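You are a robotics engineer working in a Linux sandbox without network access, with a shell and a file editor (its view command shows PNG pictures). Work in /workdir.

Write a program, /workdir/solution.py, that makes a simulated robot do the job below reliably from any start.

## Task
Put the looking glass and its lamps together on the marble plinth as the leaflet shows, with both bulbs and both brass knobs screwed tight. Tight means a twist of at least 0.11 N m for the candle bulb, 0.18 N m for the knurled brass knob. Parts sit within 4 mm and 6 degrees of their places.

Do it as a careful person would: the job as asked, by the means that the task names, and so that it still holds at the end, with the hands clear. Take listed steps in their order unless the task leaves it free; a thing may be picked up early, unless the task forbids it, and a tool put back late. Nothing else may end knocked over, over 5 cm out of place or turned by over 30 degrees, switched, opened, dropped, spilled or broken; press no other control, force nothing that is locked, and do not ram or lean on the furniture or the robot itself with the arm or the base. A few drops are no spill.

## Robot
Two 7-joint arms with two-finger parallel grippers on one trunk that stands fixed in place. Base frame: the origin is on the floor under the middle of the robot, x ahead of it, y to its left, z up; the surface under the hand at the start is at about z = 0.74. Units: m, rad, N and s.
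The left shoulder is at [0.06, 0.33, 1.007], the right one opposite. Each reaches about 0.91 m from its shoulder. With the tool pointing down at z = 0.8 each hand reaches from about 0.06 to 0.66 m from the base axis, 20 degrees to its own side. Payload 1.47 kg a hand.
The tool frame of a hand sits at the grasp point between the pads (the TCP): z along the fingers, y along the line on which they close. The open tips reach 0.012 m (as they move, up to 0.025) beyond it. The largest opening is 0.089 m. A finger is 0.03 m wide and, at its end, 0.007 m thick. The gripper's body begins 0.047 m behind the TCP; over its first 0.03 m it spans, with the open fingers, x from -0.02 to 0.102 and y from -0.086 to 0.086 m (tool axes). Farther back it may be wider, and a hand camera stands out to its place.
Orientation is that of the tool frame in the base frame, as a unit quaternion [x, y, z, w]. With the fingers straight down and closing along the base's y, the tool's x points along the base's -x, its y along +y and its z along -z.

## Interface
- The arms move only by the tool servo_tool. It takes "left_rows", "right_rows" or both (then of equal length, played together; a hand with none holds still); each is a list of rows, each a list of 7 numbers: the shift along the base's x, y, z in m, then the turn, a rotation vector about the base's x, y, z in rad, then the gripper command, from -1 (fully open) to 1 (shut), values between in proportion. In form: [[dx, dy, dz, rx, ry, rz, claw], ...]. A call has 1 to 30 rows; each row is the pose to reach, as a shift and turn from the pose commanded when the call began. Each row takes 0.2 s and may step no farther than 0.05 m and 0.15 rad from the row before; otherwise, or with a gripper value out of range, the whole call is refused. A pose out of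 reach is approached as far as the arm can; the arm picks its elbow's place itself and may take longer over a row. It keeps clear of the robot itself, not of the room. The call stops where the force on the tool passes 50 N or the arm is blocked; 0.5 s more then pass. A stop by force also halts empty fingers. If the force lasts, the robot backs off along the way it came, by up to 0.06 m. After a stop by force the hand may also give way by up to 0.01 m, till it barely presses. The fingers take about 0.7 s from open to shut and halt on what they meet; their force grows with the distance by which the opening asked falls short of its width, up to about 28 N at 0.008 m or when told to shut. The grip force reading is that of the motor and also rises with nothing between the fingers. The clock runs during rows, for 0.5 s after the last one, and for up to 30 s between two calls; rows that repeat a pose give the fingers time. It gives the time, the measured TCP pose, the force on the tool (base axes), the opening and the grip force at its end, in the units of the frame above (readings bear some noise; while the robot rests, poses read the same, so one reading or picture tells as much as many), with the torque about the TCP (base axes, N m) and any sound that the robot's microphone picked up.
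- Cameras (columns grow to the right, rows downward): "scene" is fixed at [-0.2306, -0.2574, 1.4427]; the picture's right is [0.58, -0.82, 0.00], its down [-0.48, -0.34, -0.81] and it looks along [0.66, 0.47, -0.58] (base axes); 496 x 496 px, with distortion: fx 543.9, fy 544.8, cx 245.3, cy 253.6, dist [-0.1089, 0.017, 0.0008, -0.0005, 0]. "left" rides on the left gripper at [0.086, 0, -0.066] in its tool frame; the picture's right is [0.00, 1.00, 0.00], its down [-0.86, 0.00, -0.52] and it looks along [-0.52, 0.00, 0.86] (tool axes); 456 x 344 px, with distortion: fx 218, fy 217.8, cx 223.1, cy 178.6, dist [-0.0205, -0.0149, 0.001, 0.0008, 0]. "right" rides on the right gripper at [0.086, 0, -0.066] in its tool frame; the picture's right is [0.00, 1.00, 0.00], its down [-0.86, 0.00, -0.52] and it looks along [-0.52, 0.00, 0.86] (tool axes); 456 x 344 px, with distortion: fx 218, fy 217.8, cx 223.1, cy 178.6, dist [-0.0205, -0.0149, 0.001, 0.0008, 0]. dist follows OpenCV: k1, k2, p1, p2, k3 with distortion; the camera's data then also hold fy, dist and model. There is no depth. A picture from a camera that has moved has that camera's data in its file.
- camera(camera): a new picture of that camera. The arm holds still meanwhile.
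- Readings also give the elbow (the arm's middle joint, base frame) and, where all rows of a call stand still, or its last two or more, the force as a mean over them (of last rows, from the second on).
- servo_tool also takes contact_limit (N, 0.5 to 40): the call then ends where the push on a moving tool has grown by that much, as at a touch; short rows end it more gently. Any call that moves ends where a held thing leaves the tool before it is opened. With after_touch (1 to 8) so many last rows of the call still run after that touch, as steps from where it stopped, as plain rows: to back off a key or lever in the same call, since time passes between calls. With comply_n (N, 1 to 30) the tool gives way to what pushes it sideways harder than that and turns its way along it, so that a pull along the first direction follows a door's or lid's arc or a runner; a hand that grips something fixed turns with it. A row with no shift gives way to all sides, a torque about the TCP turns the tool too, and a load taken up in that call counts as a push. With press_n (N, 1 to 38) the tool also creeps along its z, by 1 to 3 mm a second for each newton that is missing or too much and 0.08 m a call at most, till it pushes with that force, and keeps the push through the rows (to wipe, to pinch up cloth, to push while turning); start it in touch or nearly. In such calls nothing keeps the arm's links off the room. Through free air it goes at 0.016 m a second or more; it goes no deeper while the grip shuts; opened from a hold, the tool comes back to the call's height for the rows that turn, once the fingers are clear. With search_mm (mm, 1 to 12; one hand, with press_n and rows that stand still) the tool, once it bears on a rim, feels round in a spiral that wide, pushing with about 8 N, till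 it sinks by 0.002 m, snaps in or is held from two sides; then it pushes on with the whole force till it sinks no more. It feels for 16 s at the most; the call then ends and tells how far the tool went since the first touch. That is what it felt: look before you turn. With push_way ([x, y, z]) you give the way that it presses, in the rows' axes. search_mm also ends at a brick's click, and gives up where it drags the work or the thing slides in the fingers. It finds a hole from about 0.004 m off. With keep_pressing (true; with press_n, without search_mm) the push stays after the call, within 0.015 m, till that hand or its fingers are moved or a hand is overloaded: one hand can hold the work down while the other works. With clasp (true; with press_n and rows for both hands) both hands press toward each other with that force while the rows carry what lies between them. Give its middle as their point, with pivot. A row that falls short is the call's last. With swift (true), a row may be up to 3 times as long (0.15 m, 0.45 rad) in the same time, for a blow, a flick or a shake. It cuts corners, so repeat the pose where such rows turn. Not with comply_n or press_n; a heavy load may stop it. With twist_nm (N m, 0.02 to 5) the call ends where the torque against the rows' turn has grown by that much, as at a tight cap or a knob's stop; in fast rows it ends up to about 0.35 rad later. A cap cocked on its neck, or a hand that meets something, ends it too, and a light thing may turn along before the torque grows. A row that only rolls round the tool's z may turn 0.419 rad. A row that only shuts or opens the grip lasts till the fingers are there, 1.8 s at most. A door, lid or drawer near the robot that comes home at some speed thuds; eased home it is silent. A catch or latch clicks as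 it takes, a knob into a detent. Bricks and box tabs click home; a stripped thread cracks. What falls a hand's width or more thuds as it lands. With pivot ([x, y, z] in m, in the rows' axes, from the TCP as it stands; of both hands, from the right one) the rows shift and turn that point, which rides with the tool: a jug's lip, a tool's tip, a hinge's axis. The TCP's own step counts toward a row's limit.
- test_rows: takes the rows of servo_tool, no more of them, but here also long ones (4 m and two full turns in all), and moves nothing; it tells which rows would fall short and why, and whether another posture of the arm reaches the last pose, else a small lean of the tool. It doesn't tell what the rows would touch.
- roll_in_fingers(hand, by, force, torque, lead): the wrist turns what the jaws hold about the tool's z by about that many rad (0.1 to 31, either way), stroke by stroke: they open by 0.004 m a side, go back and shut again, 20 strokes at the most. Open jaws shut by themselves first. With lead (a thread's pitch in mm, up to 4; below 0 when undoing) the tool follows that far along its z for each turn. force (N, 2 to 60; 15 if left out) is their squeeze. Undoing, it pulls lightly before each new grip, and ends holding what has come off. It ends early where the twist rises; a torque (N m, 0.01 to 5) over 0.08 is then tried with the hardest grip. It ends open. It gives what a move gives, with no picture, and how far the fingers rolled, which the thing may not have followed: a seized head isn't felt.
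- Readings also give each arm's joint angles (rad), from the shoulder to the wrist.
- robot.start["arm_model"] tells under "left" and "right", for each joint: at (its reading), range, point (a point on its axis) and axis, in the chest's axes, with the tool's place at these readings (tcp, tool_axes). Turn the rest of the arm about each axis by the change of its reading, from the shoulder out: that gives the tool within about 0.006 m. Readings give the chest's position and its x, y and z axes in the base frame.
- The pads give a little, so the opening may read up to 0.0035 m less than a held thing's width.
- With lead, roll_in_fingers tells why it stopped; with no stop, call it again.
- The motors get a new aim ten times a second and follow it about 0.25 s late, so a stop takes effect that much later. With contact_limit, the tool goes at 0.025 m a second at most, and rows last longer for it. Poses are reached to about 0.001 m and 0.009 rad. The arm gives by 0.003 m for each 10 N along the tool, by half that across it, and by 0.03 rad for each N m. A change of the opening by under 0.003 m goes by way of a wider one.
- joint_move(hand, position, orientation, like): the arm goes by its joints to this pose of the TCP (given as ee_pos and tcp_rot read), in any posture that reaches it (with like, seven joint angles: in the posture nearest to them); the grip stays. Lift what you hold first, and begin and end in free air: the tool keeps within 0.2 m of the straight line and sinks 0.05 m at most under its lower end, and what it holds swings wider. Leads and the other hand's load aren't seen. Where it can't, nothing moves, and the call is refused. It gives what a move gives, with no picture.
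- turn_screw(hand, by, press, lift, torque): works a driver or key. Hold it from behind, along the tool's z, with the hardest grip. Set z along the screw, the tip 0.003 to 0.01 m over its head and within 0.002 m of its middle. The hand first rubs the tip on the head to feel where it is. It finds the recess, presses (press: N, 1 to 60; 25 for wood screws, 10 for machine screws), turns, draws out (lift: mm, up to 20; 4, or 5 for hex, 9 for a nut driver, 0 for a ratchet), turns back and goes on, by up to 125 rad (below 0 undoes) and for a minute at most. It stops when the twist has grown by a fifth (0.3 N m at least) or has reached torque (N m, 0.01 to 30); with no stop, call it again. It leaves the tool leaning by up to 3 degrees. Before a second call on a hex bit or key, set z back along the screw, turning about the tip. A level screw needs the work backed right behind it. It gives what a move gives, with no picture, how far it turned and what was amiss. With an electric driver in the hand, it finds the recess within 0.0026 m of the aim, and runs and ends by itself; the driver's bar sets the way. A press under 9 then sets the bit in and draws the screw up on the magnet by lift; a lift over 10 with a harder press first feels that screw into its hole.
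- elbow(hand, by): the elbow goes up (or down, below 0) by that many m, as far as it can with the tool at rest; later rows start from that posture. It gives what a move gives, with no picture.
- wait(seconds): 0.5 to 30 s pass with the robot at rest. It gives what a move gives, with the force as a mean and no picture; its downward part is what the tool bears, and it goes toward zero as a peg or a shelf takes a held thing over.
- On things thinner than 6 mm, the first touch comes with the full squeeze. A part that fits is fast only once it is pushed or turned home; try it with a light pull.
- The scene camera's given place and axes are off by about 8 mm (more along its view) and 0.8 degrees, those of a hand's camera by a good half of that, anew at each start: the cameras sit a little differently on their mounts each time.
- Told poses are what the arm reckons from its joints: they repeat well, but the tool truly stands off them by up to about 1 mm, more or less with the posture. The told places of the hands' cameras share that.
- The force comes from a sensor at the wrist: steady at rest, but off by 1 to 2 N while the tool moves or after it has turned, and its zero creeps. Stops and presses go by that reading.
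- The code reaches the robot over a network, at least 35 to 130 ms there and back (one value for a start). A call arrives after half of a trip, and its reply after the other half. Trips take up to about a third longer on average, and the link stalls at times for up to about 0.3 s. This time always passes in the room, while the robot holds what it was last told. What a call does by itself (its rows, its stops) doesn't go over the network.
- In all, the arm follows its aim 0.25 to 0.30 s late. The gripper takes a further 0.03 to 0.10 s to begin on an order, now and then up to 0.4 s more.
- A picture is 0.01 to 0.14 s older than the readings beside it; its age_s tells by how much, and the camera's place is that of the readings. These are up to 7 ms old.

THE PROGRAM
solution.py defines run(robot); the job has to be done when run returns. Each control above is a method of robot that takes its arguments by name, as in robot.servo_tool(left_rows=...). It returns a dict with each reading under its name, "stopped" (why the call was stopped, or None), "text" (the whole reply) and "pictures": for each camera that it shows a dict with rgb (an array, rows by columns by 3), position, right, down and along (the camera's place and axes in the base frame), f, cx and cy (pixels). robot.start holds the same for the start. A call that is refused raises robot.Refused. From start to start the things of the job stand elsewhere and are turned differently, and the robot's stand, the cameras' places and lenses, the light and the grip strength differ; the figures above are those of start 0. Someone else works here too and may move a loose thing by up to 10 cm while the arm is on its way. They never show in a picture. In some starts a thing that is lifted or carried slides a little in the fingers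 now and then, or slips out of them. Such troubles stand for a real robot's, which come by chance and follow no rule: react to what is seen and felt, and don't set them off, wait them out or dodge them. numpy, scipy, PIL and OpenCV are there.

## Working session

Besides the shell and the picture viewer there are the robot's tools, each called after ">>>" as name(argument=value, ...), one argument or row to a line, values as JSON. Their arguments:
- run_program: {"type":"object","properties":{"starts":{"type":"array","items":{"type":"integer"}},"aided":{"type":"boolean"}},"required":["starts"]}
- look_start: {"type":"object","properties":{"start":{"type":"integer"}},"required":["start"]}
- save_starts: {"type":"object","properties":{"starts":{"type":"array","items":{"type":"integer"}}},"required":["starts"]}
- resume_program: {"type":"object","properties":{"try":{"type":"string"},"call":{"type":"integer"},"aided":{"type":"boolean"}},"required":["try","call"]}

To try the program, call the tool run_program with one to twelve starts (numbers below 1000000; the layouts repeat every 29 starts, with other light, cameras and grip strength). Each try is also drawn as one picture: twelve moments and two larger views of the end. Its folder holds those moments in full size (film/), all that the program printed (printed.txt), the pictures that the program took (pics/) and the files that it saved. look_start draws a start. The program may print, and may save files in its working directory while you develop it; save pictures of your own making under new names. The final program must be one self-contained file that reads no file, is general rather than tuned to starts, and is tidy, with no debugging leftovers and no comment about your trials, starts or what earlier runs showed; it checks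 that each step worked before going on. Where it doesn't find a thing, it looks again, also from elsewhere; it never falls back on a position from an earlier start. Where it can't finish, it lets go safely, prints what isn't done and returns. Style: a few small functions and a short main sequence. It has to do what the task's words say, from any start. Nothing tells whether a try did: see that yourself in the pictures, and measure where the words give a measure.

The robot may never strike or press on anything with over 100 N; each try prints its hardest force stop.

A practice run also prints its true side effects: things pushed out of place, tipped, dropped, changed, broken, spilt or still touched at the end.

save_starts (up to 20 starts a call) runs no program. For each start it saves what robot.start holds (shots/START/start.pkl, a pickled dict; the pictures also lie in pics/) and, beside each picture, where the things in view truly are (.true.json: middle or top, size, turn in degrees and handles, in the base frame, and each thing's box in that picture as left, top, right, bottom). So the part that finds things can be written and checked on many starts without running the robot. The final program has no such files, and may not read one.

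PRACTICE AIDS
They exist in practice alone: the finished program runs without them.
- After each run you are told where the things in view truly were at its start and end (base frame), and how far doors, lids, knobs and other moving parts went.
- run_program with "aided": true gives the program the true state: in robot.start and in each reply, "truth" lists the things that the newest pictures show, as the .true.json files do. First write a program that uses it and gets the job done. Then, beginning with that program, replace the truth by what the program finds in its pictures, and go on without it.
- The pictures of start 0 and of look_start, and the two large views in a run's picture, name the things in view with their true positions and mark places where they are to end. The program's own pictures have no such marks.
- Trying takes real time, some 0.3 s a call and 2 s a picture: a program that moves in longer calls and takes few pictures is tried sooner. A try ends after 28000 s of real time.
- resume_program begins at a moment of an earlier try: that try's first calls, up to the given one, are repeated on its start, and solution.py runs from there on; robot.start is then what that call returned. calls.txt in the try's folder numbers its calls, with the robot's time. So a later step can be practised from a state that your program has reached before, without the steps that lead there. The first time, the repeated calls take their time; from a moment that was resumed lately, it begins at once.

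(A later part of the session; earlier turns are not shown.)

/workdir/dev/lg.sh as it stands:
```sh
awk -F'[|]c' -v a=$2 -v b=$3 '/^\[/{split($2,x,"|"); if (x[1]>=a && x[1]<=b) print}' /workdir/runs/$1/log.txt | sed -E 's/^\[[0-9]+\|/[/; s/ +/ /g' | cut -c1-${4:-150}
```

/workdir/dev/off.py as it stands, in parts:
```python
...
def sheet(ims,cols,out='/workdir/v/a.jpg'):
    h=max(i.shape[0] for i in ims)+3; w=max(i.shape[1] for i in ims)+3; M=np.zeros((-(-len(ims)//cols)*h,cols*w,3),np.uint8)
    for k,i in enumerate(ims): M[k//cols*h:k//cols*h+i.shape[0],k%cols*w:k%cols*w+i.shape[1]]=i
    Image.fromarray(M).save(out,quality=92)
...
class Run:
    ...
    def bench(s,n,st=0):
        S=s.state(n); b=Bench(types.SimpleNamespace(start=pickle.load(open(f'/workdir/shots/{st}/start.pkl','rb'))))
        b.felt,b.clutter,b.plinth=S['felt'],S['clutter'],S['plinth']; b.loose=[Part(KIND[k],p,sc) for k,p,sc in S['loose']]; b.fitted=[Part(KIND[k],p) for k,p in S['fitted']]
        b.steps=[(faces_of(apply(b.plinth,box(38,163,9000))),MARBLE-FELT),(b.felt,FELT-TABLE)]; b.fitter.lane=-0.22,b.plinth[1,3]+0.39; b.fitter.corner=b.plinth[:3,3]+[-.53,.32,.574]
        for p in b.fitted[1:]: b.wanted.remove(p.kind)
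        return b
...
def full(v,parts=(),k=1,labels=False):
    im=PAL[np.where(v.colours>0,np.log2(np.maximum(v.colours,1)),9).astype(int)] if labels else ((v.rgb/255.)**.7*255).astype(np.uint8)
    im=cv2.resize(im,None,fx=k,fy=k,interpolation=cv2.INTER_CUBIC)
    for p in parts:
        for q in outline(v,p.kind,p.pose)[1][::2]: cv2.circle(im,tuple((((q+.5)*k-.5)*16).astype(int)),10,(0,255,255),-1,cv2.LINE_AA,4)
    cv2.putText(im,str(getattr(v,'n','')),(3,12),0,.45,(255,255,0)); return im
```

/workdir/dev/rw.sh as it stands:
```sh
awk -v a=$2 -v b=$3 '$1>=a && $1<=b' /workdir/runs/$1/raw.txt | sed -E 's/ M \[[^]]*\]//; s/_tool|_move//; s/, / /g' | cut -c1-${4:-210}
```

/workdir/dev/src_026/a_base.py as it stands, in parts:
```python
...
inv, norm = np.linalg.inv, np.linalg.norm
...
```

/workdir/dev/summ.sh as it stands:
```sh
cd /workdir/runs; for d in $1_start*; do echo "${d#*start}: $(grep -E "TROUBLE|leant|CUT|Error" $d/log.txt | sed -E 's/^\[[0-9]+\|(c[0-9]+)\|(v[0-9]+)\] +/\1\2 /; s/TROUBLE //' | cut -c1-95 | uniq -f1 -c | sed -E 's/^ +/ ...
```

>>> run_program(
  starts=[88,90,92,93,96,105,108,112,114,97,100,110],
  aided=true,
)

```text
start 88: the program ran to its end; ended at 1785 s after 793 calls; force stops 0; side effects: none; picture: runs/026_start88/film.png
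truly, at the start (base frame, m): frosted lamp shade middle [0.3, -0.028, 0.805], turned -118.0 degrees; grooved post middle [0.425, 0.468, 0.758], turned -90.0 degrees; frosted lamp shade middle [0.547, -0.119, 0.805], turned 111.0 degrees; grooved post middle [0.425, 0.398, 0.758], turned -90.0 degrees; two-sided mirror pane middle [0.585, 0.403, 0.823], turned -90.0 degrees; top rail middle [0.374, 0.136, 0.756], turned -139.0 degrees; candle bulb middle [0.411, -0.068, 0.794], turned -88.0 degrees; knurled brass knob middle [0.481, -0.241, 0.762], turned -143.0 degrees; candle bulb middle [0.607, -0.237, 0.794], turned 45.0 degrees; knurled brass knob middle [0.405, -0.344, 0.752], turned -73.0 degrees; marble plinth middle [0.515, 0.118, 0.778], turned -90.0 degrees; green felt board middle [0.455, 0.118, 0.756], turned -90.0 degrees; looking glass leaflet middle [0.766, 0.057, 0.873], turned -94.0 degrees; pink t-shirt middle [0.734, -0.406, 0.781], its own corners (two of the hem, then the upper outer ends) [[0.815, -0.409, 0.745], [0.729, -0.429, 0.746], [0.714, -0.324, 0.755], [0.792, -0.465, 0.75]], the middle of its top edge [0.639, -0.352, 0.745], 16% lying open; small washing tub middle [0.74, -0.402, 0.785], turned 90.0 degrees
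truly, at the end (base frame, m): frosted lamp shade middle [0.516, 0.252, 0.838], turned -148.0 degrees; grooved post middle [0.515, 0.192, 0.856], turned -92.0 degrees; frosted lamp shade middle [0.516, -0.016, 0.838], turned -159.0 degrees; grooved post middle [0.515, 0.045, 0.856], turned 88.0 degrees; two-sided mirror pane middle [0.515, 0.118, 0.853], turned 90.0 degrees; top rail middle [0.514, 0.118, 0.938], turned -89.0 degrees; candle bulb middle [0.515, -0.016, 0.837], turned -79.0 degrees; knurled brass knob middle [0.515, 0.045, 0.96], turned 82.0 degrees; candle bulb middle [0.515, 0.252, 0.837], turned -68.0 degrees; knurled brass knob middle [0.515, 0.191, 0.961], turned -79.0 degrees; pink t-shirt middle [0.734, -0.406, 0.781], its own corners (two of the hem, then the upper outer ends) [[0.815, -0.409, 0.745], [0.729, -0.429, 0.746], [0.714, -0.324, 0.755], [0.792, -0.465, 0.75]], the middle of its top edge [0.639, -0.352, 0.745], 16% lying open; small washing tub middle [0.74, -0.402, 0.785], turned 90.0 degrees
truly, parts that move: pedal bin lid turns from 0 (shut) to 94 (open) degrees: -0 at the start, -0 to -0 on the way, -0 at the end

start 90: the program ran to its end; ended at 2272 s after 1214 calls; force stops 0; side effects: vm board is still touched; picture: runs/026_start90/film.png
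truly, at the start (base frame, m): frosted lamp shade middle [0.514, -0.304, 0.766], turned 172.0 degrees; grooved post middle [0.525, 0.518, 0.758], turned -90.0 degrees; frosted lamp shade middle [0.621, -0.113, 0.805], turned -117.0 degrees; grooved post middle [0.525, 0.448, 0.758], turned -90.0 degrees; two-sided mirror pane middle [0.685, 0.453, 0.823], turned -90.0 degrees; top rail middle [0.461, 0.16, 0.756], turned -35.0 degrees; candle bulb middle [0.695, 0.153, 0.794], turned -107.0 degrees; knurled brass knob middle [0.492, 0.026, 0.762], turned -132.0 degrees; candle bulb middle [0.743, -0.106, 0.758], turned -78.0 degrees; knurled brass knob middle [0.504, -0.111, 0.762], turned 154.0 degrees; green felt board middle [0.555, 0.168, 0.756], turned -90.0 degrees; marble plinth middle [0.615, 0.168, 0.778], turned -90.0 degrees
truly, at the end (base frame, m): frosted lamp shade middle [0.616, 0.302, 0.838], turned 105.0 degrees; grooved post middle [0.615, 0.242, 0.856], turned -89.0 degrees; frosted lamp shade middle [0.616, 0.034, 0.838], turned 33.0 degrees; grooved post middle [0.615, 0.094, 0.856], turned 89.0 degrees; two-sided mirror pane middle [0.615, 0.169, 0.853], turned 91.0 degrees; top rail middle [0.614, 0.168, 0.938], turned -90.0 degrees; candle bulb middle [0.615, 0.034, 0.837], turned 146.0 degrees; knurled brass knob middle [0.615, 0.094, 0.96], turned 92.0 degrees; candle bulb middle [0.615, 0.302, 0.837], turned 52.0 degrees; knurled brass knob middle [0.504, -0.111, 0.762], turned 154.0 degrees; green felt board middle [0.555, 0.168, 0.756], turned -90.0 degrees; marble plinth middle [0.615, 0.168, 0.778], turned -90.0 degrees; pink t-shirt middle [0.834, -0.356, 0.781], its own corners (two of the hem, then the upper outer ends) [[0.915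, -0.359, 0.745], [0.829, -0.379, 0.746], [0.814, -0.274, 0.755], [0.892, -0.415, 0.75]], the middle of its top edge [0.739, -0.302, 0.745], 16% lying open; small washing tub middle [0.84, -0.352, 0.785], turned 90.0 degrees
truly, parts that move: pedal bin lid turns from 0 (shut) to 94 (open) degrees: -0 at the start, -0 to -0 on the way, -0 at the end

start 92: the program ran to its end; ended at 1737 s after 782 calls; force stops 0; side effects: none; picture: runs/026_start92/film.png
truly, at the start (base frame, m): frosted lamp shade middle [0.543, -0.122, 0.805], turned 165.0 degrees; grooved post middle [0.425, 0.518, 0.758], turned -90.0 degrees; frosted lamp shade middle [0.377, 0.066, 0.805], turned -56.0 degrees; grooved post middle [0.425, 0.448, 0.758], turned -90.0 degrees; two-sided mirror pane middle [0.585, 0.453, 0.823], turned -90.0 degrees; top rail middle [0.341, 0.335, 0.756], turned 4.0 degrees; candle bulb middle [0.48, -0.267, 0.757], turned 28.0 degrees; knurled brass knob middle [0.463, 0.379, 0.762], turned 36.0 degrees; candle bulb middle [0.281, 0.032, 0.786], turned -73.0 degrees; looking glass leaflet middle [0.748, 0.056, 0.873], turned -87.0 degrees; marble plinth middle [0.515, 0.168, 0.778], turned -90.0 degrees; green felt board middle [0.455, 0.168, 0.756], turned -90.0 degrees; pink t-shirt middle [0.734, -0.356, 0.781], its own corners (two of the hem, then the upper outer ends) [[0.815, -0.359, 0.745], [0.729, -0.379, 0.746], [0.714, -0.274, 0.755], [0.792, -0.415, 0.75]], the middle of its top edge [0.639, -0.302, 0.745], 16% lying open; small washing tub middle [0.74, -0.352, 0.785], turned 90.0 degrees
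truly, at the end (base frame, m): frosted lamp shade middle [0.514, 0.301, 0.838], turned -61.0 degrees; frosted lamp shade middle [0.515, 0.034, 0.838], turned 78.0 degrees; top rail middle [0.514, 0.17, 0.938], turned 90.0 degrees; candle bulb middle [0.515, 0.302, 0.837], turned -45.0 degrees; knurled brass knob middle [0.515, 0.094, 0.96], turned -139.0 degrees; pink t-shirt middle [0.734, -0.356, 0.781], its own corners (two of the hem, then the upper outer ends) [[0.815, -0.359, 0.745], [0.729, -0.379, 0.746], [0.714, -0.274, 0.755], [0.792, -0.415, 0.75]], the middle of its top edge [0.639, -0.302, 0.745], 16% lying open; small washing tub middle [0.74, -0.352, 0.785], turned 90.0 degrees; marble plinth middle [0.515, 0.168, 0.778], turned -90.0 degrees
truly, parts that move: pedal bin lid turns from 0 (shut) to 94 (open) degrees: -0 at the start, -0 to -0 on the way, -0 at the end

start 93: the program ran to its end; ended at 1978 s after 888 calls; force stops 0; side effects: none; picture: runs/026_start93/film.png
truly, at the start (base frame, m): frosted lamp shade middle [0.264, 0.027, 0.805], turned -49.0 degrees; grooved post middle [0.375, 0.568, 0.758], turned -90.0 degrees; frosted lamp shade middle [0.409, -0.272, 0.766], turned 9.0 degrees; grooved post middle [0.375, 0.498, 0.758], turned -90.0 degrees; two-sided mirror pane middle [0.535, 0.503, 0.823], turned -90.0 degrees; top rail middle [0.254, 0.212, 0.756], turned 77.0 degrees; candle bulb middle [0.32, -0.198, 0.756], turned 17.0 degrees; knurled brass knob middle [0.446, 0.429, 0.762], turned 18.0 degrees; candle bulb middle [0.464, -0.027, 0.794], turned -133.0 degrees; knurled brass knob middle [0.624, 0.213, 0.755], turned 71.0 degrees; marble plinth middle [0.465, 0.218, 0.778],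 turned -90.0 degrees; green felt board middle [0.405, 0.218, 0.756], turned -90.0 degrees; pink t-shirt middle [0.684, -0.306, 0.781], its own corners (two of the hem, then the upper outer ends) [[0.765, -0.309, 0.745], [0.679, -0.329, 0.746], [0.663, -0.224, 0.755], [0.742, -0.365, 0.75]], the middle of its top edge [0.589, -0.252, 0.745], 16% lying open; small washing tub middle [0.69, -0.302, 0.785], turned 90.0 degrees; looking glass leaflet middle [0.734, 0.22, 0.873], turned -94.0 degrees
truly, at the end (base frame, m): frosted lamp shade middle [0.465, 0.084, 0.838], turned -124.0 degrees; grooved post middle [0.465, 0.144, 0.856], turned 88.0 degrees; two-sided mirror pane middle [0.465, 0.218, 0.853], turned 91.0 degrees; top rail middle [0.465, 0.219, 0.938], turned -89.0 degrees; knurled brass knob middle [0.465, 0.292, 0.96], turned -92.0 degrees; candle bulb middle [0.465, 0.084, 0.837], turned -34.0 degrees; knurled brass knob middle [0.465, 0.144, 0.96], turned 106.0 degrees; pink t-shirt middle [0.684, -0.306, 0.781], its own corners (two of the hem, then the upper outer ends) [[0.765, -0.309, 0.745], [0.679, -0.329, 0.746], [0.663, -0.224, 0.755], [0.742, -0.365, 0.75]], the middle of its top edge [0.589, -0.252, 0.745], 16% lying open; small washing tub middle [0.69, -0.302, 0.785], turned 90.0 degrees; looking glass leaflet middle [0.734, 0.22, 0.873], turned -94.0 degrees; marble plinth middle [0.465, 0.218, 0.778], turned -90.0 degrees
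truly, parts that move: pedal bin lid turns from 0 (shut) to 94 (open) degrees: -0 at the start, -0 to -0 on the way, -0 at the end

start 96: the program ran to its end; ended at 2196 s after 1075 calls; force stops 0; side effects: none; picture: runs/026_start96/film.png
truly, at the start (base frame, m): frosted lamp shade middle [0.434, -0.26, 0.766], turned 171.0 degrees; grooved post middle [0.375, 0.568, 0.758], turned -90.0 degrees; frosted lamp shade middle [0.25, 0.105, 0.805], turned -156.0 degrees; grooved post middle [0.375, 0.498, 0.758], turned -90.0 degrees; two-sided mirror pane middle [0.535, 0.503, 0.823], turned -90.0 degrees; top rail middle [0.276, 0.285, 0.756], turned -99.0 degrees; candle bulb middle [0.386, -0.086, 0.794], turned 28.0 degrees; knurled brass knob middle [0.371, 0.172, 0.762], turned 76.0 degrees; candle bulb middle [0.535, -0.189, 0.786], turned -136.0 degrees; knurled brass knob middle [0.555, 0.028, 0.762], turned 130.0 degrees; marble plinth middle [0.465, 0.218, 0.778], turned -90.0 degrees; green felt board middle [0.405, 0.218, 0.756], turned -90.0 degrees; looking glass leaflet middle [0.695, 0.159, 0.873], turned -91.0 degrees
truly, at the end (base frame, m): frosted lamp shade middle [0.465, 0.353, 0.838], turned -139.0 degrees; grooved post middle [0.464, 0.292, 0.856], turned -93.0 degrees; frosted lamp shade middle [0.463, 0.084, 0.838], turned -51.0 degrees; grooved post middle [0.464, 0.144, 0.856], turned 88.0 degrees; two-sided mirror pane middle [0.464, 0.218, 0.853], turned -90.0 degrees; top rail middle [0.464, 0.218, 0.938], turned 91.0 degrees; candle bulb middle [0.464, 0.084, 0.837], turned 127.0 degrees; knurled brass knob middle [0.464, 0.144, 0.96], turned 107.0 degrees; candle bulb middle [0.465, 0.352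, 0.837], turned -8.0 degrees; knurled brass knob middle [0.464, 0.292, 0.96], turned 16.0 degrees; pink t-shirt middle [0.684, -0.306, 0.781], its own corners (two of the hem, then the upper outer ends) [[0.765, -0.31, 0.745], [0.679, -0.329, 0.746], [0.663, -0.224, 0.755], [0.742, -0.365, 0.75]], the middle of its top edge [0.589, -0.253, 0.745], 16% lying open; small washing tub middle [0.69, -0.302, 0.785], turned 90.0 degrees; looking glass leaflet middle [0.695, 0.159, 0.873], turned -91.0 degrees; marble plinth middle [0.464, 0.218, 0.778], turned -90.0 degrees
truly, parts that move: pedal bin lid turns from 0 (shut) to 94 (open) degrees: -0 at the start, -0 to -0 on the way, -0 at the end

start 105: the program ran to its end; ended at 1609 s after 703 calls; force stops 0; side effects: none; picture: runs/026_start105/film.png
truly, at the start (base frame, m): frosted lamp shade middle [0.388, -0.044, 0.805], turned 7.0 degrees; grooved post middle [0.375, 0.518, 0.758], turned -90.0 degrees; frosted lamp shade middle [0.552, 0.045, 0.805], turned 176.0 degrees; grooved post middle [0.375, 0.448, 0.758], turned -90.0 degrees; two-sided mirror pane middle [0.535, 0.453, 0.823], turned -90.0 degrees; top rail middle [0.355, 0.258, 0.756], turned -70.0 degrees; candle bulb middle [0.558, 0.112, 0.794], turned -9.0 degrees; knurled brass knob middle [0.307, -0.295, 0.752], turned 129.0 degrees; candle bulb middle [0.25, -0.157, 0.794], turned 162.0 degrees; knurled brass knob middle [0.247, 0.254, 0.762], turned 131.0 degrees; marble plinth middle [0.465, 0.168, 0.778], turned -90.0 degrees; green felt board middle [0.405, 0.168, 0.756], turned -90.0 degrees; looking glass leaflet middle [0.721, 0.059, 0.873], turned -94.0 degrees
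truly, at the end (base frame, m): frosted lamp shade middle [0.465, 0.303, 0.838], turned 113.0 degrees; grooved post middle [0.464, 0.242, 0.856], turned -92.0 degrees; frosted lamp shade middle [0.464, 0.034, 0.838], turned -79.0 degrees; grooved post middle [0.464, 0.095, 0.856], turned 87.0 degrees; two-sided mirror pane middle [0.464, 0.168, 0.853], turned 90.0 degrees; top rail middle [0.463, 0.168, 0.938], turned 90.0 degrees; candle bulb middle [0.463, 0.035, 0.837], turned -92.0 degrees; knurled brass knob middle [0.464, 0.241, 0.961], turned 62.0 degrees; candle bulb middle [0.464, 0.303, 0.837], turned -26.0 degrees; knurled brass knob middle [0.464, 0.095, 0.96], turned 71.0 degrees; pink t-shirt middle [0.684, -0.356, 0.781], its own corners (two of the hem, then the upper outer ends) [[0.765, -0.36, 0.745], [0.679, -0.379, 0.746], [0.663, -0.274, 0.755], [0.742, -0.415, 0.75]], the middle of its top edge [0.589, -0.303, 0.745], 16% lying open; small washing tub middle [0.69, -0.352, 0.785], turned 90.0 degrees
truly, parts that move: pedal bin lid turns from 0 (shut) to 94 (open) degrees: -0 at the start, -0 to -0 on the way, -0 at the end

start 108: the program ran to its end; ended at 1791 s after 803 calls; force stops 0; side effects: none; picture: runs/026_start108/film.png
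truly, at the start (base frame, m): frosted lamp shade middle [0.422, -0.21, 0.805], turned -68.0 degrees; grooved post middle [0.425, 0.468, 0.758], turned -90.0 degrees; frosted lamp shade middle [0.565, -0.134, 0.805], turned 81.0 degrees; grooved post middle [0.425, 0.398, 0.758], turned -90.0 degrees; two-sided mirror pane middle [0.585, 0.403, 0.823], turned -90.0 degrees; top rail middle [0.348, 0.301, 0.756], turned -176.0 degrees; candle bulb middle [0.603, 0.037, 0.794], turned -103.0 degrees; knurled brass knob middle [0.312, -0.057, 0.762], turned -31.0 degrees; candle bulb middle [0.657, -0.031, 0.766], turned -152.0 degrees; knurled brass knob middle [0.303, 0.061, 0.762], turned -161.0 degrees; marble plinth middle [0.515, 0.118, 0.778], turned -90.0 degrees; green felt board middle [0.455, 0.118, 0.756], turned -90.0 degrees; looking glass leaflet middle [0.764, 0.125, 0.873], turned -87.0 degrees
truly, at the end (base frame, m): frosted lamp shade middle [0.515, 0.252, 0.838], turned -158.0 degrees; grooved post middle [0.515, 0.192, 0.856], turned -93.0 degrees; frosted lamp shade middle [0.516, -0.016, 0.838], turned 122.0 degrees; grooved post middle [0.515, 0.045, 0.856], turned 89.0 degrees; two-sided mirror pane middle [0.515, 0.118, 0.853], turned 91.0 degrees; top rail middle [0.514, 0.118, 0.938], turned 90.0 degrees; candle bulb middle [0.515, -0.016, 0.837], turned -47.0 degrees; knurled brass knob middle [0.515, 0.191, 0.96], turned 50.0 degrees; candle bulb middle [0.515, 0.252, 0.837], turned -108.0 degrees; knurled brass knob middle [0.515, 0.045, 0.96], turned 81.0 degrees; pink t-shirt middle [0.734, -0.406, 0.781], its own corners (two of the hem, then the upper outer ends) [[0.815, -0.409, 0.745], [0.729, -0.429, 0.746], [0.714, -0.324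, 0.755], [0.792, -0.465, 0.75]], the middle of its top edge [0.639, -0.352, 0.745], 16% lying open; small washing tub middle [0.74, -0.402, 0.785], turned 90.0 degrees
truly, parts that move: pedal bin lid turns from 0 (shut) to 94 (open) degrees: -0 at the start, -0 to -0 on the way, -0 at the end

start 112: the program ran to its end; ended at 1989 s after 919 calls; force stops 0; side effects: none; picture: runs/026_start112/film.png
truly, at the start (base frame, m): frosted lamp shade middle [0.383, -0.019, 0.805], turned 159.0 degrees; grooved post middle [0.425, 0.468, 0.758], turned -90.0 degrees; frosted lamp shade middle [0.505, -0.37, 0.766], turned -2.0 degrees; grooved post middle [0.425, 0.398, 0.758], turned -90.0 degrees; two-sided mirror pane middle [0.585, 0.403, 0.823], turned -90.0 degrees; top rail middle [0.367, 0.115, 0.756], turned 180.0 degrees; candle bulb middle [0.313, -0.212, 0.794], turned 85.0 degrees; knurled brass knob middle [0.419, 0.265, 0.762], turned -1.0 degrees; candle bulb middle [0.428, -0.113, 0.794], turned -74.0 degrees; knurled brass knob middle [0.656, 0.082, 0.754], turned -148.0 degrees; marble plinth middle [0.515, 0.118, 0.778], turned -90.0 degrees; green felt board middle [0.455, 0.118, 0.756], turned -90.0 degrees; looking glass leaflet middle [0.771, 0.02, 0.873], turned -85.0 degrees
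truly, at the end (base frame, m): frosted lamp shade middle [0.515, -0.015, 0.838], turned -67.0 degrees; grooved post middle [0.515, 0.193, 0.856], turned -93.0 degrees; frosted lamp shade middle [0.514, 0.253, 0.838], turned 53.0 degrees; grooved post middle [0.515, 0.045, 0.856], turned 88.0 degrees; two-sided mirror pane middle [0.515, 0.119, 0.853], turned -90.0 degrees; top rail middle [0.513, 0.118, 0.938], turned 90.0 degrees; candle bulb middle [0.515, 0.253, 0.837], turned 104.0 degrees; knurled brass knob middle [0.515, 0.193, 0.96], turned 146.0 degrees; candle bulb middle [0.514, -0.015, 0.837], turned -51.0 degrees; knurled brass knob middle [0.515, 0.045, 0.96], turned -26.0 degrees; pink t-shirt middle [0.734, -0.406, 0.781], its own corners (two of the hem, then the upper outer ends) [[0.815, -0.409, 0.745], [0.729, -0.429, 0.746], [0.714, -0.324, 0.755], [0.792, -0.465, 0.75]], the middle of its top edge [0.639, -0.352, 0.745], 16% lying open; small washing tub middle [0.74, -0.402, 0.785], turned 90.0 degrees
truly, parts that move: pedal bin lid turns from 0 (shut) to 94 (open) degrees: -0 at the start, -0 to -0 on the way, -0 at the end

start 114: the program ran to its end; ended at 1762 s after 765 calls; force stops 0; side effects: none; picture: runs/026_start114/film.png
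truly, at the start (base frame, m): frosted lamp shade middle [0.489, -0.179, 0.805], turned -132.0 degrees; grooved post middle [0.375, 0.468, 0.758], turned -90.0 degrees; frosted lamp shade middle [0.333, -0.354, 0.766], turned -177.0 degrees; grooved post middle [0.375, 0.398, 0.758], turned -90.0 degrees; two-sided mirror pane middle [0.535, 0.403, 0.823], turned -90.0 degrees; top rail middle [0.303, 0.254, 0.756], turned 103.0 degrees; candle bulb middle [0.276, -0.032, 0.794], turned -6.0 degrees; knurled brass knob middle [0.252, -0.258, 0.762], turned 73.0 degrees; candle bulb middle [0.329, -0.099, 0.794], turned 159.0 degrees; knurled brass knob middle [0.231, -0.174, 0.754], turned 100.0 degrees; marble plinth middle [0.465, 0.118, 0.778], turned -90.0 degrees; green felt board middle [0.405, 0.118, 0.756], turned -90.0 degrees; looking glass leaflet middle [0.736, 0.134, 0.873], turned -91.0 degrees; pink t-shirt middle [0.684, -0.406, 0.781], its own corners (two of the hem, then the upper outer ends) [[0.765, -0.409, 0.745], [0.679, -0.429, 0.746], [0.664, -0.324, 0.755], [0.742, -0.465, 0.75]], the middle of its top edge [0.589, -0.352, 0.745], 16% lying open
truly, at the end (base frame, m): frosted lamp shade middle [0.465, -0.016, 0.838], turned -162.0 degrees; grooved post middle [0.465, 0.193, 0.856], turned -93.0 degrees; frosted lamp shade middle [0.465, 0.252, 0.838], turned 4.0 degrees; grooved post middle [0.465, 0.044, 0.856], turned 88.0 degrees; two-sided mirror pane middle [0.465, 0.119, 0.853], turned 90.0 degrees; top rail middle [0.465, 0.117, 0.938], turned 91.0 degrees; candle bulb middle [0.465, 0.253, 0.837], turned 165.0 degrees; knurled brass knob middle [0.465, 0.193, 0.96], turned -114.0 degrees; candle bulb middle [0.465, -0.015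, 0.837], turned -88.0 degrees; knurled brass knob middle [0.465, 0.044, 0.96], turned -98.0 degrees; pink t-shirt middle [0.684, -0.406, 0.781], its own corners (two of the hem, then the upper outer ends) [[0.765, -0.409, 0.745], [0.679, -0.429, 0.746], [0.664, -0.324, 0.755], [0.742, -0.465, 0.75]], the middle of its top edge [0.589, -0.352, 0.745], 16% lying open; small washing tub middle [0.69, -0.402, 0.785], turned 90.0 degrees; looking glass leaflet middle [0.736, 0.134, 0.873], turned -91.0 degrees
truly, parts that move: pedal bin lid turns from 0 (shut) to 94 (open) degrees: -0 at the start, -0 to -0 on the way, -0 at the end

start 97: the program ran to its end; ended at 2235 s after 1317 calls; force stops 0; side effects: vm knob1 is still touched; picture: runs/026_start97/film.png
truly, at the start (base frame, m): frosted lamp shade middle [0.395, -0.243, 0.805], turned 127.0 degrees; grooved post middle [0.375, 0.468, 0.758], turned -90.0 degrees; frosted lamp shade middle [0.483, -0.154, 0.805], turned 52.0 degrees; grooved post middle [0.375, 0.398, 0.758], turned -90.0 degrees; two-sided mirror pane middle [0.535, 0.403, 0.823], turned -90.0 degrees; top rail middle [0.393, 0.265, 0.756], turned 90.0 degrees; candle bulb middle [0.532, -0.247, 0.794], turned 92.0 degrees; knurled brass knob middle [0.273, 0.045, 0.762], turned -100.0 degrees; candle bulb middle [0.305, -0.26, 0.794], turned -158.0 degrees; knurled brass knob middle [0.517, -0.083, 0.762], turned 41.0 degrees; marble plinth middle [0.465, 0.118, 0.778], turned -90.0 degrees; green felt board middle [0.405, 0.118, 0.756], turned -90.0 degrees; looking glass leaflet middle [0.724, 0.085, 0.873], turned -96.0 degrees; pink t-shirt middle [0.684, -0.406, 0.781], its own corners (two of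 the hem, then the upper outer ends) [[0.765, -0.409, 0.745], [0.679, -0.429, 0.746], [0.664, -0.324, 0.755], [0.742, -0.465, 0.75]], the middle of its top edge [0.589, -0.352, 0.745], 16% lying open; small washing tub middle [0.69, -0.402, 0.785], turned 90.0 degrees
truly, at the end (base frame, m): frosted lamp shade middle [0.465, 0.252, 0.838], turned -115.0 degrees; grooved post middle [0.465, 0.192, 0.856], turned -90.0 degrees; frosted lamp shade middle [0.466, -0.016, 0.838], turned 52.0 degrees; grooved post middle [0.465, 0.045, 0.856], turned 90.0 degrees; two-sided mirror pane middle [0.466, 0.118, 0.853], turned 90.0 degrees; top rail middle [0.466, 0.118, 0.938], turned -90.0 degrees; candle bulb middle [0.465, -0.015, 0.837], turned 160.0 degrees; knurled brass knob middle [0.273, 0.045, 0.762], turned -100.0 degrees; candle bulb middle [0.465, 0.253, 0.837], turned 87.0 degrees; knurled brass knob middle [0.581, -0.301, 1.041], turned -138.0 degrees; pink t-shirt middle [0.684, -0.406, 0.781], its own corners (two of the hem, then the upper outer ends) [[0.765, -0.409, 0.745], [0.679, -0.429, 0.746], [0.664, -0.324, 0.755], [0.742, -0.465, 0.75]], the middle of its top edge [0.589, -0.352, 0.745], 16% lying open; small washing tub middle [0.69, -0.402, 0.785], turned 90.0 degrees
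truly, parts that move: pedal bin lid turns from 0 (shut) to 94 (open) degrees: -0 at the start, -0 to -0 on the way, -0 at the end

start 100: the program ran to its end; ended at 1669 s after 748 calls; force stops 0; side effects: none; picture: runs/026_start100/film.png
truly, at the start (base frame, m): frosted lamp shade middle [0.595, -0.313, 0.797], turned 80.0 degrees; grooved post middle [0.525, 0.518, 0.758], turned -90.0 degrees; frosted lamp shade middle [0.601, -0.162, 0.805], turned 111.0 degrees; grooved post middle [0.525, 0.448, 0.758], turned -90.0 degrees; two-sided mirror pane middle [0.685, 0.453, 0.823], turned -90.0 degrees; top rail middle [0.508, 0.226, 0.756], turned 100.0 degrees; candle bulb middle [0.729, -0.174, 0.786], turned 118.0 degrees; knurled brass knob middle [0.373, 0.315, 0.754], turned 74.0 degrees; candle bulb middle [0.417, -0.125, 0.794], turned 178.0 degrees; knurled brass knob middle [0.534, -0.129, 0.762], turned -87.0 degrees; green felt board middle [0.555, 0.168, 0.756], turned -90.0 degrees; marble plinth middle [0.615, 0.168, 0.778], turned -90.0 degrees
truly, at the end (base frame, m): frosted lamp shade middle [0.615, 0.303, 0.838], turned 94.0 degrees; grooved post middle [0.615, 0.242, 0.856], turned -93.0 degrees; frosted lamp shade middle [0.615, 0.034, 0.838], turned -143.0 degrees; top rail middle [0.614, 0.167, 0.938], turned -90.0 degrees; candle bulb middle [0.615, 0.302, 0.837], turned 7.0 degrees; knurled brass knob middle [0.615, 0.095, 0.96], turned -107.0 degrees; pink t-shirt middle [0.834, -0.356, 0.781], its own corners (two of the hem, then the upper outer ends) [[0.915, -0.359, 0.745], [0.829, -0.379, 0.746], [0.814, -0.274, 0.755], [0.892, -0.415, 0.75]], the middle of its top edge [0.739, -0.302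, 0.745], 16% lying open; small washing tub middle [0.84, -0.352, 0.785], turned 90.0 degrees; marble plinth middle [0.615, 0.168, 0.778], turned -90.0 degrees
truly, parts that move: pedal bin lid turns from 0 (shut) to 94 (open) degrees: -0 at the start, -0 to -0 on the way, -0 at the end

start 110: the program ran to its end; ended at 1661 s after 715 calls; force stops 0; side effects: none; picture: runs/026_start110/film.png
truly, at the start (base frame, m): frosted lamp shade middle [0.523, -0.116, 0.805], turned 159.0 degrees; grooved post middle [0.375, 0.518, 0.758], turned -90.0 degrees; frosted lamp shade middle [0.356, -0.22, 0.805], turned 88.0 degrees; grooved post middle [0.375, 0.448, 0.758], turned -90.0 degrees; two-sided mirror pane middle [0.535, 0.453, 0.823], turned -90.0 degrees; top rail middle [0.383, 0.072, 0.756], turned -86.0 degrees; candle bulb middle [0.248, -0.165, 0.794], turned -70.0 degrees; knurled brass knob middle [0.541, -0.19, 0.762], turned 172.0 degrees; candle bulb middle [0.597, -0.122, 0.786], turned 12.0 degrees; knurled brass knob middle [0.345, 0.258, 0.762], turned -37.0 degrees; marble plinth middle [0.465, 0.168, 0.778], turned -90.0 degrees; green felt board middle [0.405, 0.168, 0.756], turned -90.0 degrees; looking glass leaflet middle [0.722, 0.201, 0.873], turned -97.0 degrees; pink t-shirt middle [0.684, -0.356, 0.781], its own corners (two of the hem, then the upper outer ends) [[0.765, -0.359, 0.745], [0.679, -0.379, 0.746], [0.664, -0.274, 0.755], [0.742, -0.415, 0.75]], the middle of its top edge [0.589, -0.302, 0.745], 16% lying open; small washing tub middle [0.69, -0.352, 0.785], turned 90.0 degrees
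truly, at the end (base frame, m): frosted lamp shade middle [0.464, 0.034, 0.838], turned 144.0 degrees; grooved post middle [0.464, 0.242, 0.856], turned -93.0 degrees; frosted lamp shade middle [0.465, 0.303, 0.838], turned -77.0 degrees; grooved post middle [0.465, 0.095, 0.856], turned 90.0 degrees; two-sided mirror pane middle [0.465, 0.168, 0.853], turned 90.0 degrees; top rail middle [0.463, 0.169, 0.938], turned 90.0 degrees; candle bulb middle [0.464, 0.302, 0.837], turned 117.0 degrees; knurled brass knob middle [0.464, 0.242, 0.96], turned 110.0 degrees; candle bulb middle [0.464, 0.034, 0.837], turned -11.0 degrees; knurled brass knob middle [0.465, 0.095, 0.96], turned 125.0 degrees; pink t-shirt middle [0.684, -0.356, 0.781], its own corners (two of the hem, then the upper outer ends) [[0.765, -0.359, 0.745], [0.679, -0.379, 0.746], [0.664, -0.274, 0.755], [0.742, -0.415, 0.75]], the middle of its top edge [0.589, -0.302, 0.745], 16% lying open; small washing tub middle [0.69, -0.352, 0.785], turned 90.0 degrees; looking glass leaflet middle [0.722, 0.201, 0.873], turned -97.0 degrees
```

```bash
cd /workdir; sh dev/summ.sh 026 | cut -c1-420; grep -h PROBE runs/026_*/log.txt | sed -E 's/^\[[^]]*\] //' | cut -c1-190
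```

```text
100:  1
105:  1
108: 1 c449v86 the post is not where it was seen; 1
110:  1
112: 3 c404v85 the hand met something on its way to the knob; 1
114: 1 c661v130 joint_move was refused: it found no way there; nothing moved; 1
88: 1 c408v86 the post is not where it was seen; 1
90: 13 c773v149 the hand met something on its way to the knob;1 c1215v257 CUT; 0
92:  1
93:  1
96: 1 c241v57 the knob is not where it was seen;8 c278v66 the hand met something on its way to the knob; 1
97: 1 c684v134 the knob slipped out of the fingers;12 c730v144 joint_move was refused: it found no way there; nothing moved;1 c1318v258 CUT; 0
PROBE [0.24] [('post', 87.0), ('knob', -107.0)] [('post', 87.0), ('knob', -107.0)]
PROBE [0.18, 0.2, 0.2, 0.19, 0.21] [('post', 87.0), ('knob', 71.0)] [('post', 87.0), ('knob', 71.0)]
PROBE [0.24] [('post', 89.0), ('knob', 81.0)] [('post', 89.0), ('knob', 81.0)]
PROBE [0.21] [('post', 90.0), ('knob', 125.0)] [('post', 90.0), ('knob', 125.0)]
PROBE [0.15, 0.16, 0.18, 0.18, 0.16, 0.14, 0.15, 0.15, 0.15, 0.14, 0.2, 0.17, 0.19, 0.17, 0.18, 0.19, 0.19, 0.2, 0.18, 0.2, 0.18, 0.2, 0.17, 0.18] [('post', 88.0), ('knob', -22.0)] [('post',
PROBE [0.24] [('post', 88.0), ('knob', -98.0)] [('post', 88.0), ('knob', -98.0)]
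PROBE [0.23] [('post', 88.0), ('knob', 82.0)] [('post', 88.0), ('knob', 82.0)]
PROBE [0.15, 0.16, 0.16, 0.2, 0.21] [('post', 87.0), ('knob', -143.0)] [('post', 87.0), ('knob', -139.0)]
PROBE [0.24] [('post', 88.0), ('knob', 106.0)] [('post', 88.0), ('knob', 106.0)]
PROBE [0.25] [('post', 88.0), ('knob', 107.0)] [('post', 88.0), ('knob', 107.0)]
```

```bash
cd /workdir; sh dev/lg.sh 026_start90 750 830 150; sh dev/rw.sh 026_start90 771 774 170; echo; sh dev/lg.sh 026_start96 225 300 150;  sh dev/rw.sh 026_start96 277 278 170;  sh dev/lg.sh 026_start96 300 560 150 | grep plan; echo; sh dev/lg.sh 026_start112 390 560 150 | grep -E "plan.*0.6[45]|TROU"
```

```text
[c764|v148] found 0.60 knob@[ 0.5031 -0.1111 0.7627] lean 0.0 ERR [-0.9 -0.1 0.7] true tilt 0
[c764|v148] plan left pick [ 0.503 -0.111] yaw -90 tilt 0 c 2.8 -> [0.614 0.242 0.946] lean 0 FINAL
[c773|v149] TROUBLE the hand met something on its way to the knob
[c788|v153] found 0.61 knob@[ 0.5033 -0.1107 0.7627] lean 0.0 ERR [-0.7 0.3 0.7] true tilt 0
[c788|v153] plan left pick [ 0.503 -0.111] yaw 90 tilt 0 c 2.8 -> [0.614 0.242 0.946] lean 0 FINAL
[c796|v154] TROUBLE the hand met something on its way to the knob
[c811|v158] found 0.57 knob@[ 0.5032 -0.1111 0.7627] lean 0.0 ERR [-0.8 -0.1 0.7] true tilt 0
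[c811|v158] plan left pick [ 0.503 -0.111] yaw 0 tilt 0 c 3.0 -> [0.614 0.242 0.946] lean 0 FINAL
[c819|v159] TROUBLE the hand met something on its way to the knob
[c819|v159] SURVEY
772 servo left 1602.9 [0.5018 -0.1108 0.8375] F [-0.2 0.2 -0.1] w 0.044 0.1 q [0.75 0.653 0.045 1.499 -0.033 0.993 -0.766] el [0.2189 0.179 1.208] 
773 servo left 1605.8 [0.5029 -0.1112 0.7887] F [-0.5 0.1 0.9] w 0.0444 0.8 q [0.745 0.73 0.049 1.52 -0.04 0.895 -0.763] el [0.231 0.169 1.19] stopped in row 11 (left han
774 servo left 1608.7 [0.5025 -0.1109 1.0494] F [0.0 0.3 -0.3] w 0.044 0.0 q [0.735 0.586 0.084 0.997 -0.045 1.562 -0.766] el [0.2101 0.1889 1.222] 

[c234|v56] found 0.67 knob@[0.5544 0.0271 0.7627] lean 0.0 ERR [-0.6 -0.9 0.7] true tilt 0
[c234|v56] plan right pick [0.552 0.023] yaw -120 tilt 25 c 2.4 -> [ 0.52 -0.11 0.748] lean 0 
[c241|v57] TROUBLE the knob is not where it was seen
[c256|v61] found 0.55 knob@[0.5359 0.088 0.7627] lean 0.0 ERR [-0.1 0. 0.7] true tilt 0
[c270|v65] found 0.50 knob@[0.5357 0.0879 0.7627] lean 0.0 ERR [-0.3 -0.1 0.7] true tilt 0
[c270|v65] plan left pick [0.537 0.083] yaw 105 tilt 25 c 25.8 -> [ 0.48 -0.08 0.748] lean 0 
[c278|v66] TROUBLE the hand met something on its way to the knob
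[c293|v70] found 0.45 knob@[0.5352 0.0876 0.7627] lean 0.0 ERR [-0.8 -0.4 0.7] true tilt 0
[c293|v70] plan right pick [0.537 0.083] yaw -75 tilt 25 c 25.3 -> [ 0.52 -0.11 0.748] lean 0 
277 servo left 614.9 [0.5374 0.0827 0.8361] F [0.1 -0.1 0.1] w 0.0321 0.0 q [0.611 0.627 -0.019 1.538 -0.281 1.323 2.541] el [0.2359 0.208 1.2141] 
278 servo left 617.6 [0.5369 0.0829 0.7948] F [-0.4 0.1 0.9] w 0.0321 0.6 q [0.613 0.688 -0.026 1.562 -0.283 1.243 2.559] el [0.2461 0.2011 1.2001] stopped in row 11 (lef
[c353|v87] plan right pick [0.539 0.084] yaw 135 tilt 25 c 26.8 -> [ 0.48 -0.08 0.748] lean 0 
[c377|v92] plan right pick [0.539 0.084] yaw -45 tilt 25 c 26.9 -> [ 0.52 -0.11 0.748] lean 0 
[c400|v97] plan left pick [0.537 0.093] yaw -105 tilt 25 c 28.8 -> [ 0.48 -0.08 0.748] lean 0 
[c462|v114] plan left pick [0.537 0.083] yaw 105 tilt 25 c 28.2 -> [ 0.48 -0.08 0.748] lean 0 
[c485|v119] plan left pick [0.537 0.093] yaw 75 tilt 25 c 27.9 -> [0.29 0.09 0.748] lean 0 
[c508|v124] plan right pick [0.537 0.083] yaw -75 tilt 25 c 28.3 -> [ 0.52 -0.11 0.748] lean 0 

[c396|v84] plan left pick [0.653 0.082] yaw 0 tilt 15 c 4.1 -> [ 0.34 -0.01 0.777] lean 180 
[c404|v85] TROUBLE the hand met something on its way to the knob
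[c419|v89] plan left pick [0.653 0.081] yaw 180 tilt 15 c 6.5 -> [ 0.49 -0.17 0.777] lean 180 
[c427|v90] TROUBLE the hand met something on its way to the knob
[c442|v94] plan left pick [0.654 0.083] yaw -30 tilt 15 c 6.9 -> [ 0.34 -0.01 0.777] lean 180 
[c450|v95] TROUBLE the hand met something on its way to the knob
[c507|v111] plan left pick [0.653 0.081] yaw 0 tilt 15 c 7.1 -> [ 0.34 -0.01 0.777] lean 180 
```

```bash
cd /workdir; sh dev/lg.sh 026_start97 660 730 330; sh dev/rw.sh 026_start97 727 730 190; sh dev/lg.sh 026_start114 640 661 330; sh dev/rw.sh 026_start114 659 662 190
```

```text
[c670|v132] found 0.52 knob@[ 0.5172 -0.0825 0.7627] lean 0.0 ERR [0.2 0.5 0.7] true tilt 0
[c670|v132] plan left pick [ 0.517 -0.088] yaw -90 tilt 25 c 1.1 -> [0.37 0.46 0.748] lean 0 
[c681|v134] approach knob@[ 0.5168 -0.0821 0.7626] lean 0.0 ERR [-0.2 0.9 0.6] true tilt 0 like [0.72, 0.65]
[c684|v134] servo_tool left ['stopped in row 8 (left hand): the held thing left the tool; the commanded pose is now the measured one']
[c684|v134] TROUBLE the knob slipped out of the fingers
[c699|v138] found 0.57 knob@[ 0.5516 -0.0657 0.7626] lean 180.0 ERR [0.6 0.3 0.6] true tilt 180
[c713|v142] found 0.61 knob@[ 0.5513 -0.0659 0.7626] lean 180.0 ERR [0.3 0.1 0.6] true tilt 180
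[c713|v142] plan right pick [ 0.548 -0.071] yaw -120 tilt 30 c 2.1 -> [ 0.47 -0.195 0.762] lean 92 
[c725|v144] approach knob@[ 0.5503 -0.066 0.7626] lean 180.0 ERR [-0.7 -0. 0.6] true tilt 180 like [0.79, 0.54]
[c730|v144] REFUSED joint_move {'hand': 'right', 'position': [0.470435848733814, -0.19674786888767942, 1.05], 'orientation': [-0.36331740052145683, 0.3651496872966905, 0.6053443544125345, 0.6068149511394164], 'like': [-0.3016410505644003, 0.38652312382223547, 0.0, 2.2722353233023793, 1.5586293216339722, 2.136392004336086, 0.5555
[c730|v144] TROUBLE joint_move was refused: it found no way there; nothing moved
727 servo right 1320.5 [0.5462 -0.0715 0.7988] F [0.1 0.3 -0.9] w 0.0257 28.0 q [0.171 0.394 0.337 2.213 0.956 0.188 1.637] el [0.2131 -0.286 1.2589] 
728 servo right 1323.3 [0.5474 -0.0716 1.0503] F [-0.1 0.0 -0.9] w 0.0257 28.6 q [0.239 -0.056 0.15 2.025 0.452 0.791 2.229] el [0.093 -0.3141 1.3021] 
729 joint right 1326.0 [0.5845 -0.3129 1.0497] F [-0.9 0.4 -0.3] w 0.0257 27.9 q [-0.354 0.654 0.014 1.164 0.859 2.039 1.581] el [0.2669 -0.4061 1.2078] 
[c642|v126] confirm 0.79 [-0.2 -0.6 0. ] goal rail@[0.4648 0.118 0.938 ] lean 0.0 ERR [-0.2 1. 0. ] true tilt 0 yaw -90.0/90.0
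[c642|v126] == MOVE knob [0.4648 0.192 0.946 ] real 2053 cpu 127
[c657|v130] found 0.58 knob@[ 0.252 -0.2583 0.7627] lean 0.0 ERR [-0. -0.3 0.7] true tilt 0
[c657|v130] plan left pick [ 0.249 -0.254] yaw -60 tilt 25 c 0.9 -> [0.37 0.46 0.748] lean 0 
[c661|v130] REFUSED joint_move {'hand': 'left', 'position': [0.24945943555717037, -0.2539027137690489, 1.05], 'orientation': [0.8454971437791755, -0.4881480035599667, 0.18744220405569356, 0.10821980696905148], 'like': [1.2852860092531178, 0.14890259350122143, 0.0, 1.7753586177138307, -0.13932034494132908, 0.7966714442370861, 0.3
[c661|v130] TROUBLE joint_move was refused: it found no way there; nothing moved
659 joint right 1432.3 [0.6206 -0.4812 1.0706] F [0.0 0.4 0.2] w 0.0889 0.1 q [-0.223 0.386 -0.054 1.239 0.019 1.52 -0.274] el [0.214 -0.3679 1.259] 
660 servo left 1433.7 [0.6198 0.4802 1.07] F [-0.1 0.0 -0.1] w 0.0439 0.1 q [-0.251 0.38 -0.01 1.25 0.0 1.513 -0.262] el [0.2121 0.37 1.2601] 
662 joint right 1437.5 [0.2309 -0.3041 1.0497] F [0.0 0.4 -0.1] w 0.0889 0.0 q [0.176 -1.098 -0.01 2.574 -0.012 1.665 2.173] el [-0.1732 -0.3721 1.1871] 
```

```bash
cd /workdir/dev; cat > t8.py <<'E'
from off import *
ims=[]
for st,n,c,idx in ((90,148,(.503,-.111),(146,148)),(96,65,(.536,.088),(63,65)),(112,84,(.656,.082),(82,84))):
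    R=Run(26,st); b=R.bench(n,st%29); k=min(b.loose,key=lambda p:norm(p.place-c))
    ims+=[full(R[i],[k]) for i in idx]
sheet(ims[::2]+ims[1::2],3)
E
python t8.py; grep -E "^(773|796|819) " ../runs/026_start90/raw.txt | sed -E 's/ q \[[^]]*\]//' | cut -c1-420; sh rw.sh 026_start112 403 404 120; sh rw.sh 026_start112 427 427 120;  sh rw.sh 026_start112 515 520 120; sh lg.sh 026_start96 508 560 130
```

```text
773 servo_tool left 1605.8 [0.5029, -0.1112, 0.7887] F [-0.5, 0.1, 0.9] M [0.02, 0.05, -0.01] w 0.0444 0.8 el [0.231, 0.169, 1.19] stopped in row 11 (left hand): the force on the tool changed by as much as was asked; the commanded pose now lies on the row's line, as far along as the tool got
796 servo_tool left 1646.2 [0.5029, -0.1103, 0.7888] F [-0.2, -0.1, 1.1] M [0.02, 0.01, 0.0] w 0.044 0.1 el [0.227, 0.1651, 1.191] stopped in row 11 (left hand): the force on the tool changed by as much as was asked; the commanded pose now lies on the row's line, as far along as the tool got
819 servo_tool left 1685.0 [0.503, -0.1102, 0.7888] F [-0.2, 0.3, 1.2] M [0.01, -0.02, 0.01] w 0.044 0.2 el [0.2282, 0.1681, 1.1911] stopped in row 11 (left hand): the force on the tool changed by as much as was asked; the commanded pose now lies on the row's line, as far along as the tool got
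403 servo left 835.2 [0.6522 0.0805 0.8242] F [0.1 -0.4 0.9] w 0.0316 0.1 q [0.433 0.59 -0.014 1.726 -0.175 0.595 0.552]
404 servo left 838.3 [0.6526 0.0796 0.7755] F [-0.1 -0.1 -0.4] w 0.0316 0.0 q [0.44 0.684 -0.026 1.728 -0.187 0.499 0.57
427 servo left 878.0 [0.6531 0.0797 0.7739] F [-0.1 -0.4 -0.1] w 0.0324 0.0 q [0.443 0.688 -0.03 1.728 -0.18 0.492 -2.56
515 servo left 1019.4 [0.6523 0.0803 0.7703] F [0.2 0.1 0.1] w 0.0324 0.0 q [0.422 0.693 -0.007 1.728 -0.215 0.49 0.593]
518 servo left 1022.1 [0.6522 0.0802 0.7705] F [0.0 -0.1 0.0] w 0.0324 0.1 q [0.422 0.693 -0.007 1.73 -0.215 0.49 0.593]
519 servo left 1023.1 [0.6522 0.0802 0.7705] F [-0.1 0.0 0.2] w 0.0257 19.9 q [0.422 0.693 -0.007 1.73 -0.215 0.49 0.593
520 servo left 1024.0 [0.6514 0.0803 0.7897] F [0.1 0.0 -0.5] w 0.0257 19.9 q [0.419 0.651 -0.002 1.735 -0.208 0.525 0.5
[c508|v124] found 0.51 knob@[0.5354 0.0877 0.7627] lean 0.0 ERR [-0.6 -0.3 0.7] true tilt 0
[c508|v124] plan right pick [0.537 0.083] yaw -75 tilt 25 c 28.3 -> [ 0.52 -0.11 0.748] lean 0 
[c517|v125] TROUBLE the hand met something on its way to the knob
[c517|v125] SURVEY
[c556|v137] found 0.73 shade@[ 0.4338 -0.2609 0.7668] lean 89.5 ERR [-0.2 -0.9 0.8] true tilt 90
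[c556|v137] found 0.76 post@[0.3732 0.4976 0.758 ] lean 90.0 ERR [-1.8 -0.4 0. ] true tilt 90 yaw 28.5/-90.0
[c556|v137] found 0.69 post@[0.374 0.5679 0.758 ] lean 90.0 ERR [-1. -0.1 0. ] true tilt 90 yaw -88.3/-90.0
[c556|v137] found 0.57 pane@[0.5353 0.5026 0.823 ] lean 0.0 ERR [ 0.3 -0.4 0. ] true tilt 0 yaw 89.7/-90.0
[c556|v137] found 0.84 rail@[0.2754 0.2848 0.756 ] lean 0.0 ERR [-0.6 -0.2 0. ] true tilt 0 yaw 80.7/-99.0
[c556|v137] found 0.68 knob@[0.3704 0.1717 0.7627] lean 0.0 ERR [-0.6 -0.3 0.7] true tilt 0
[c556|v137] found 0.63 knob@[0.5355 0.0877 0.7627] lean 0.0 ERR [-0.5 -0.3 0.7] true tilt 0
```

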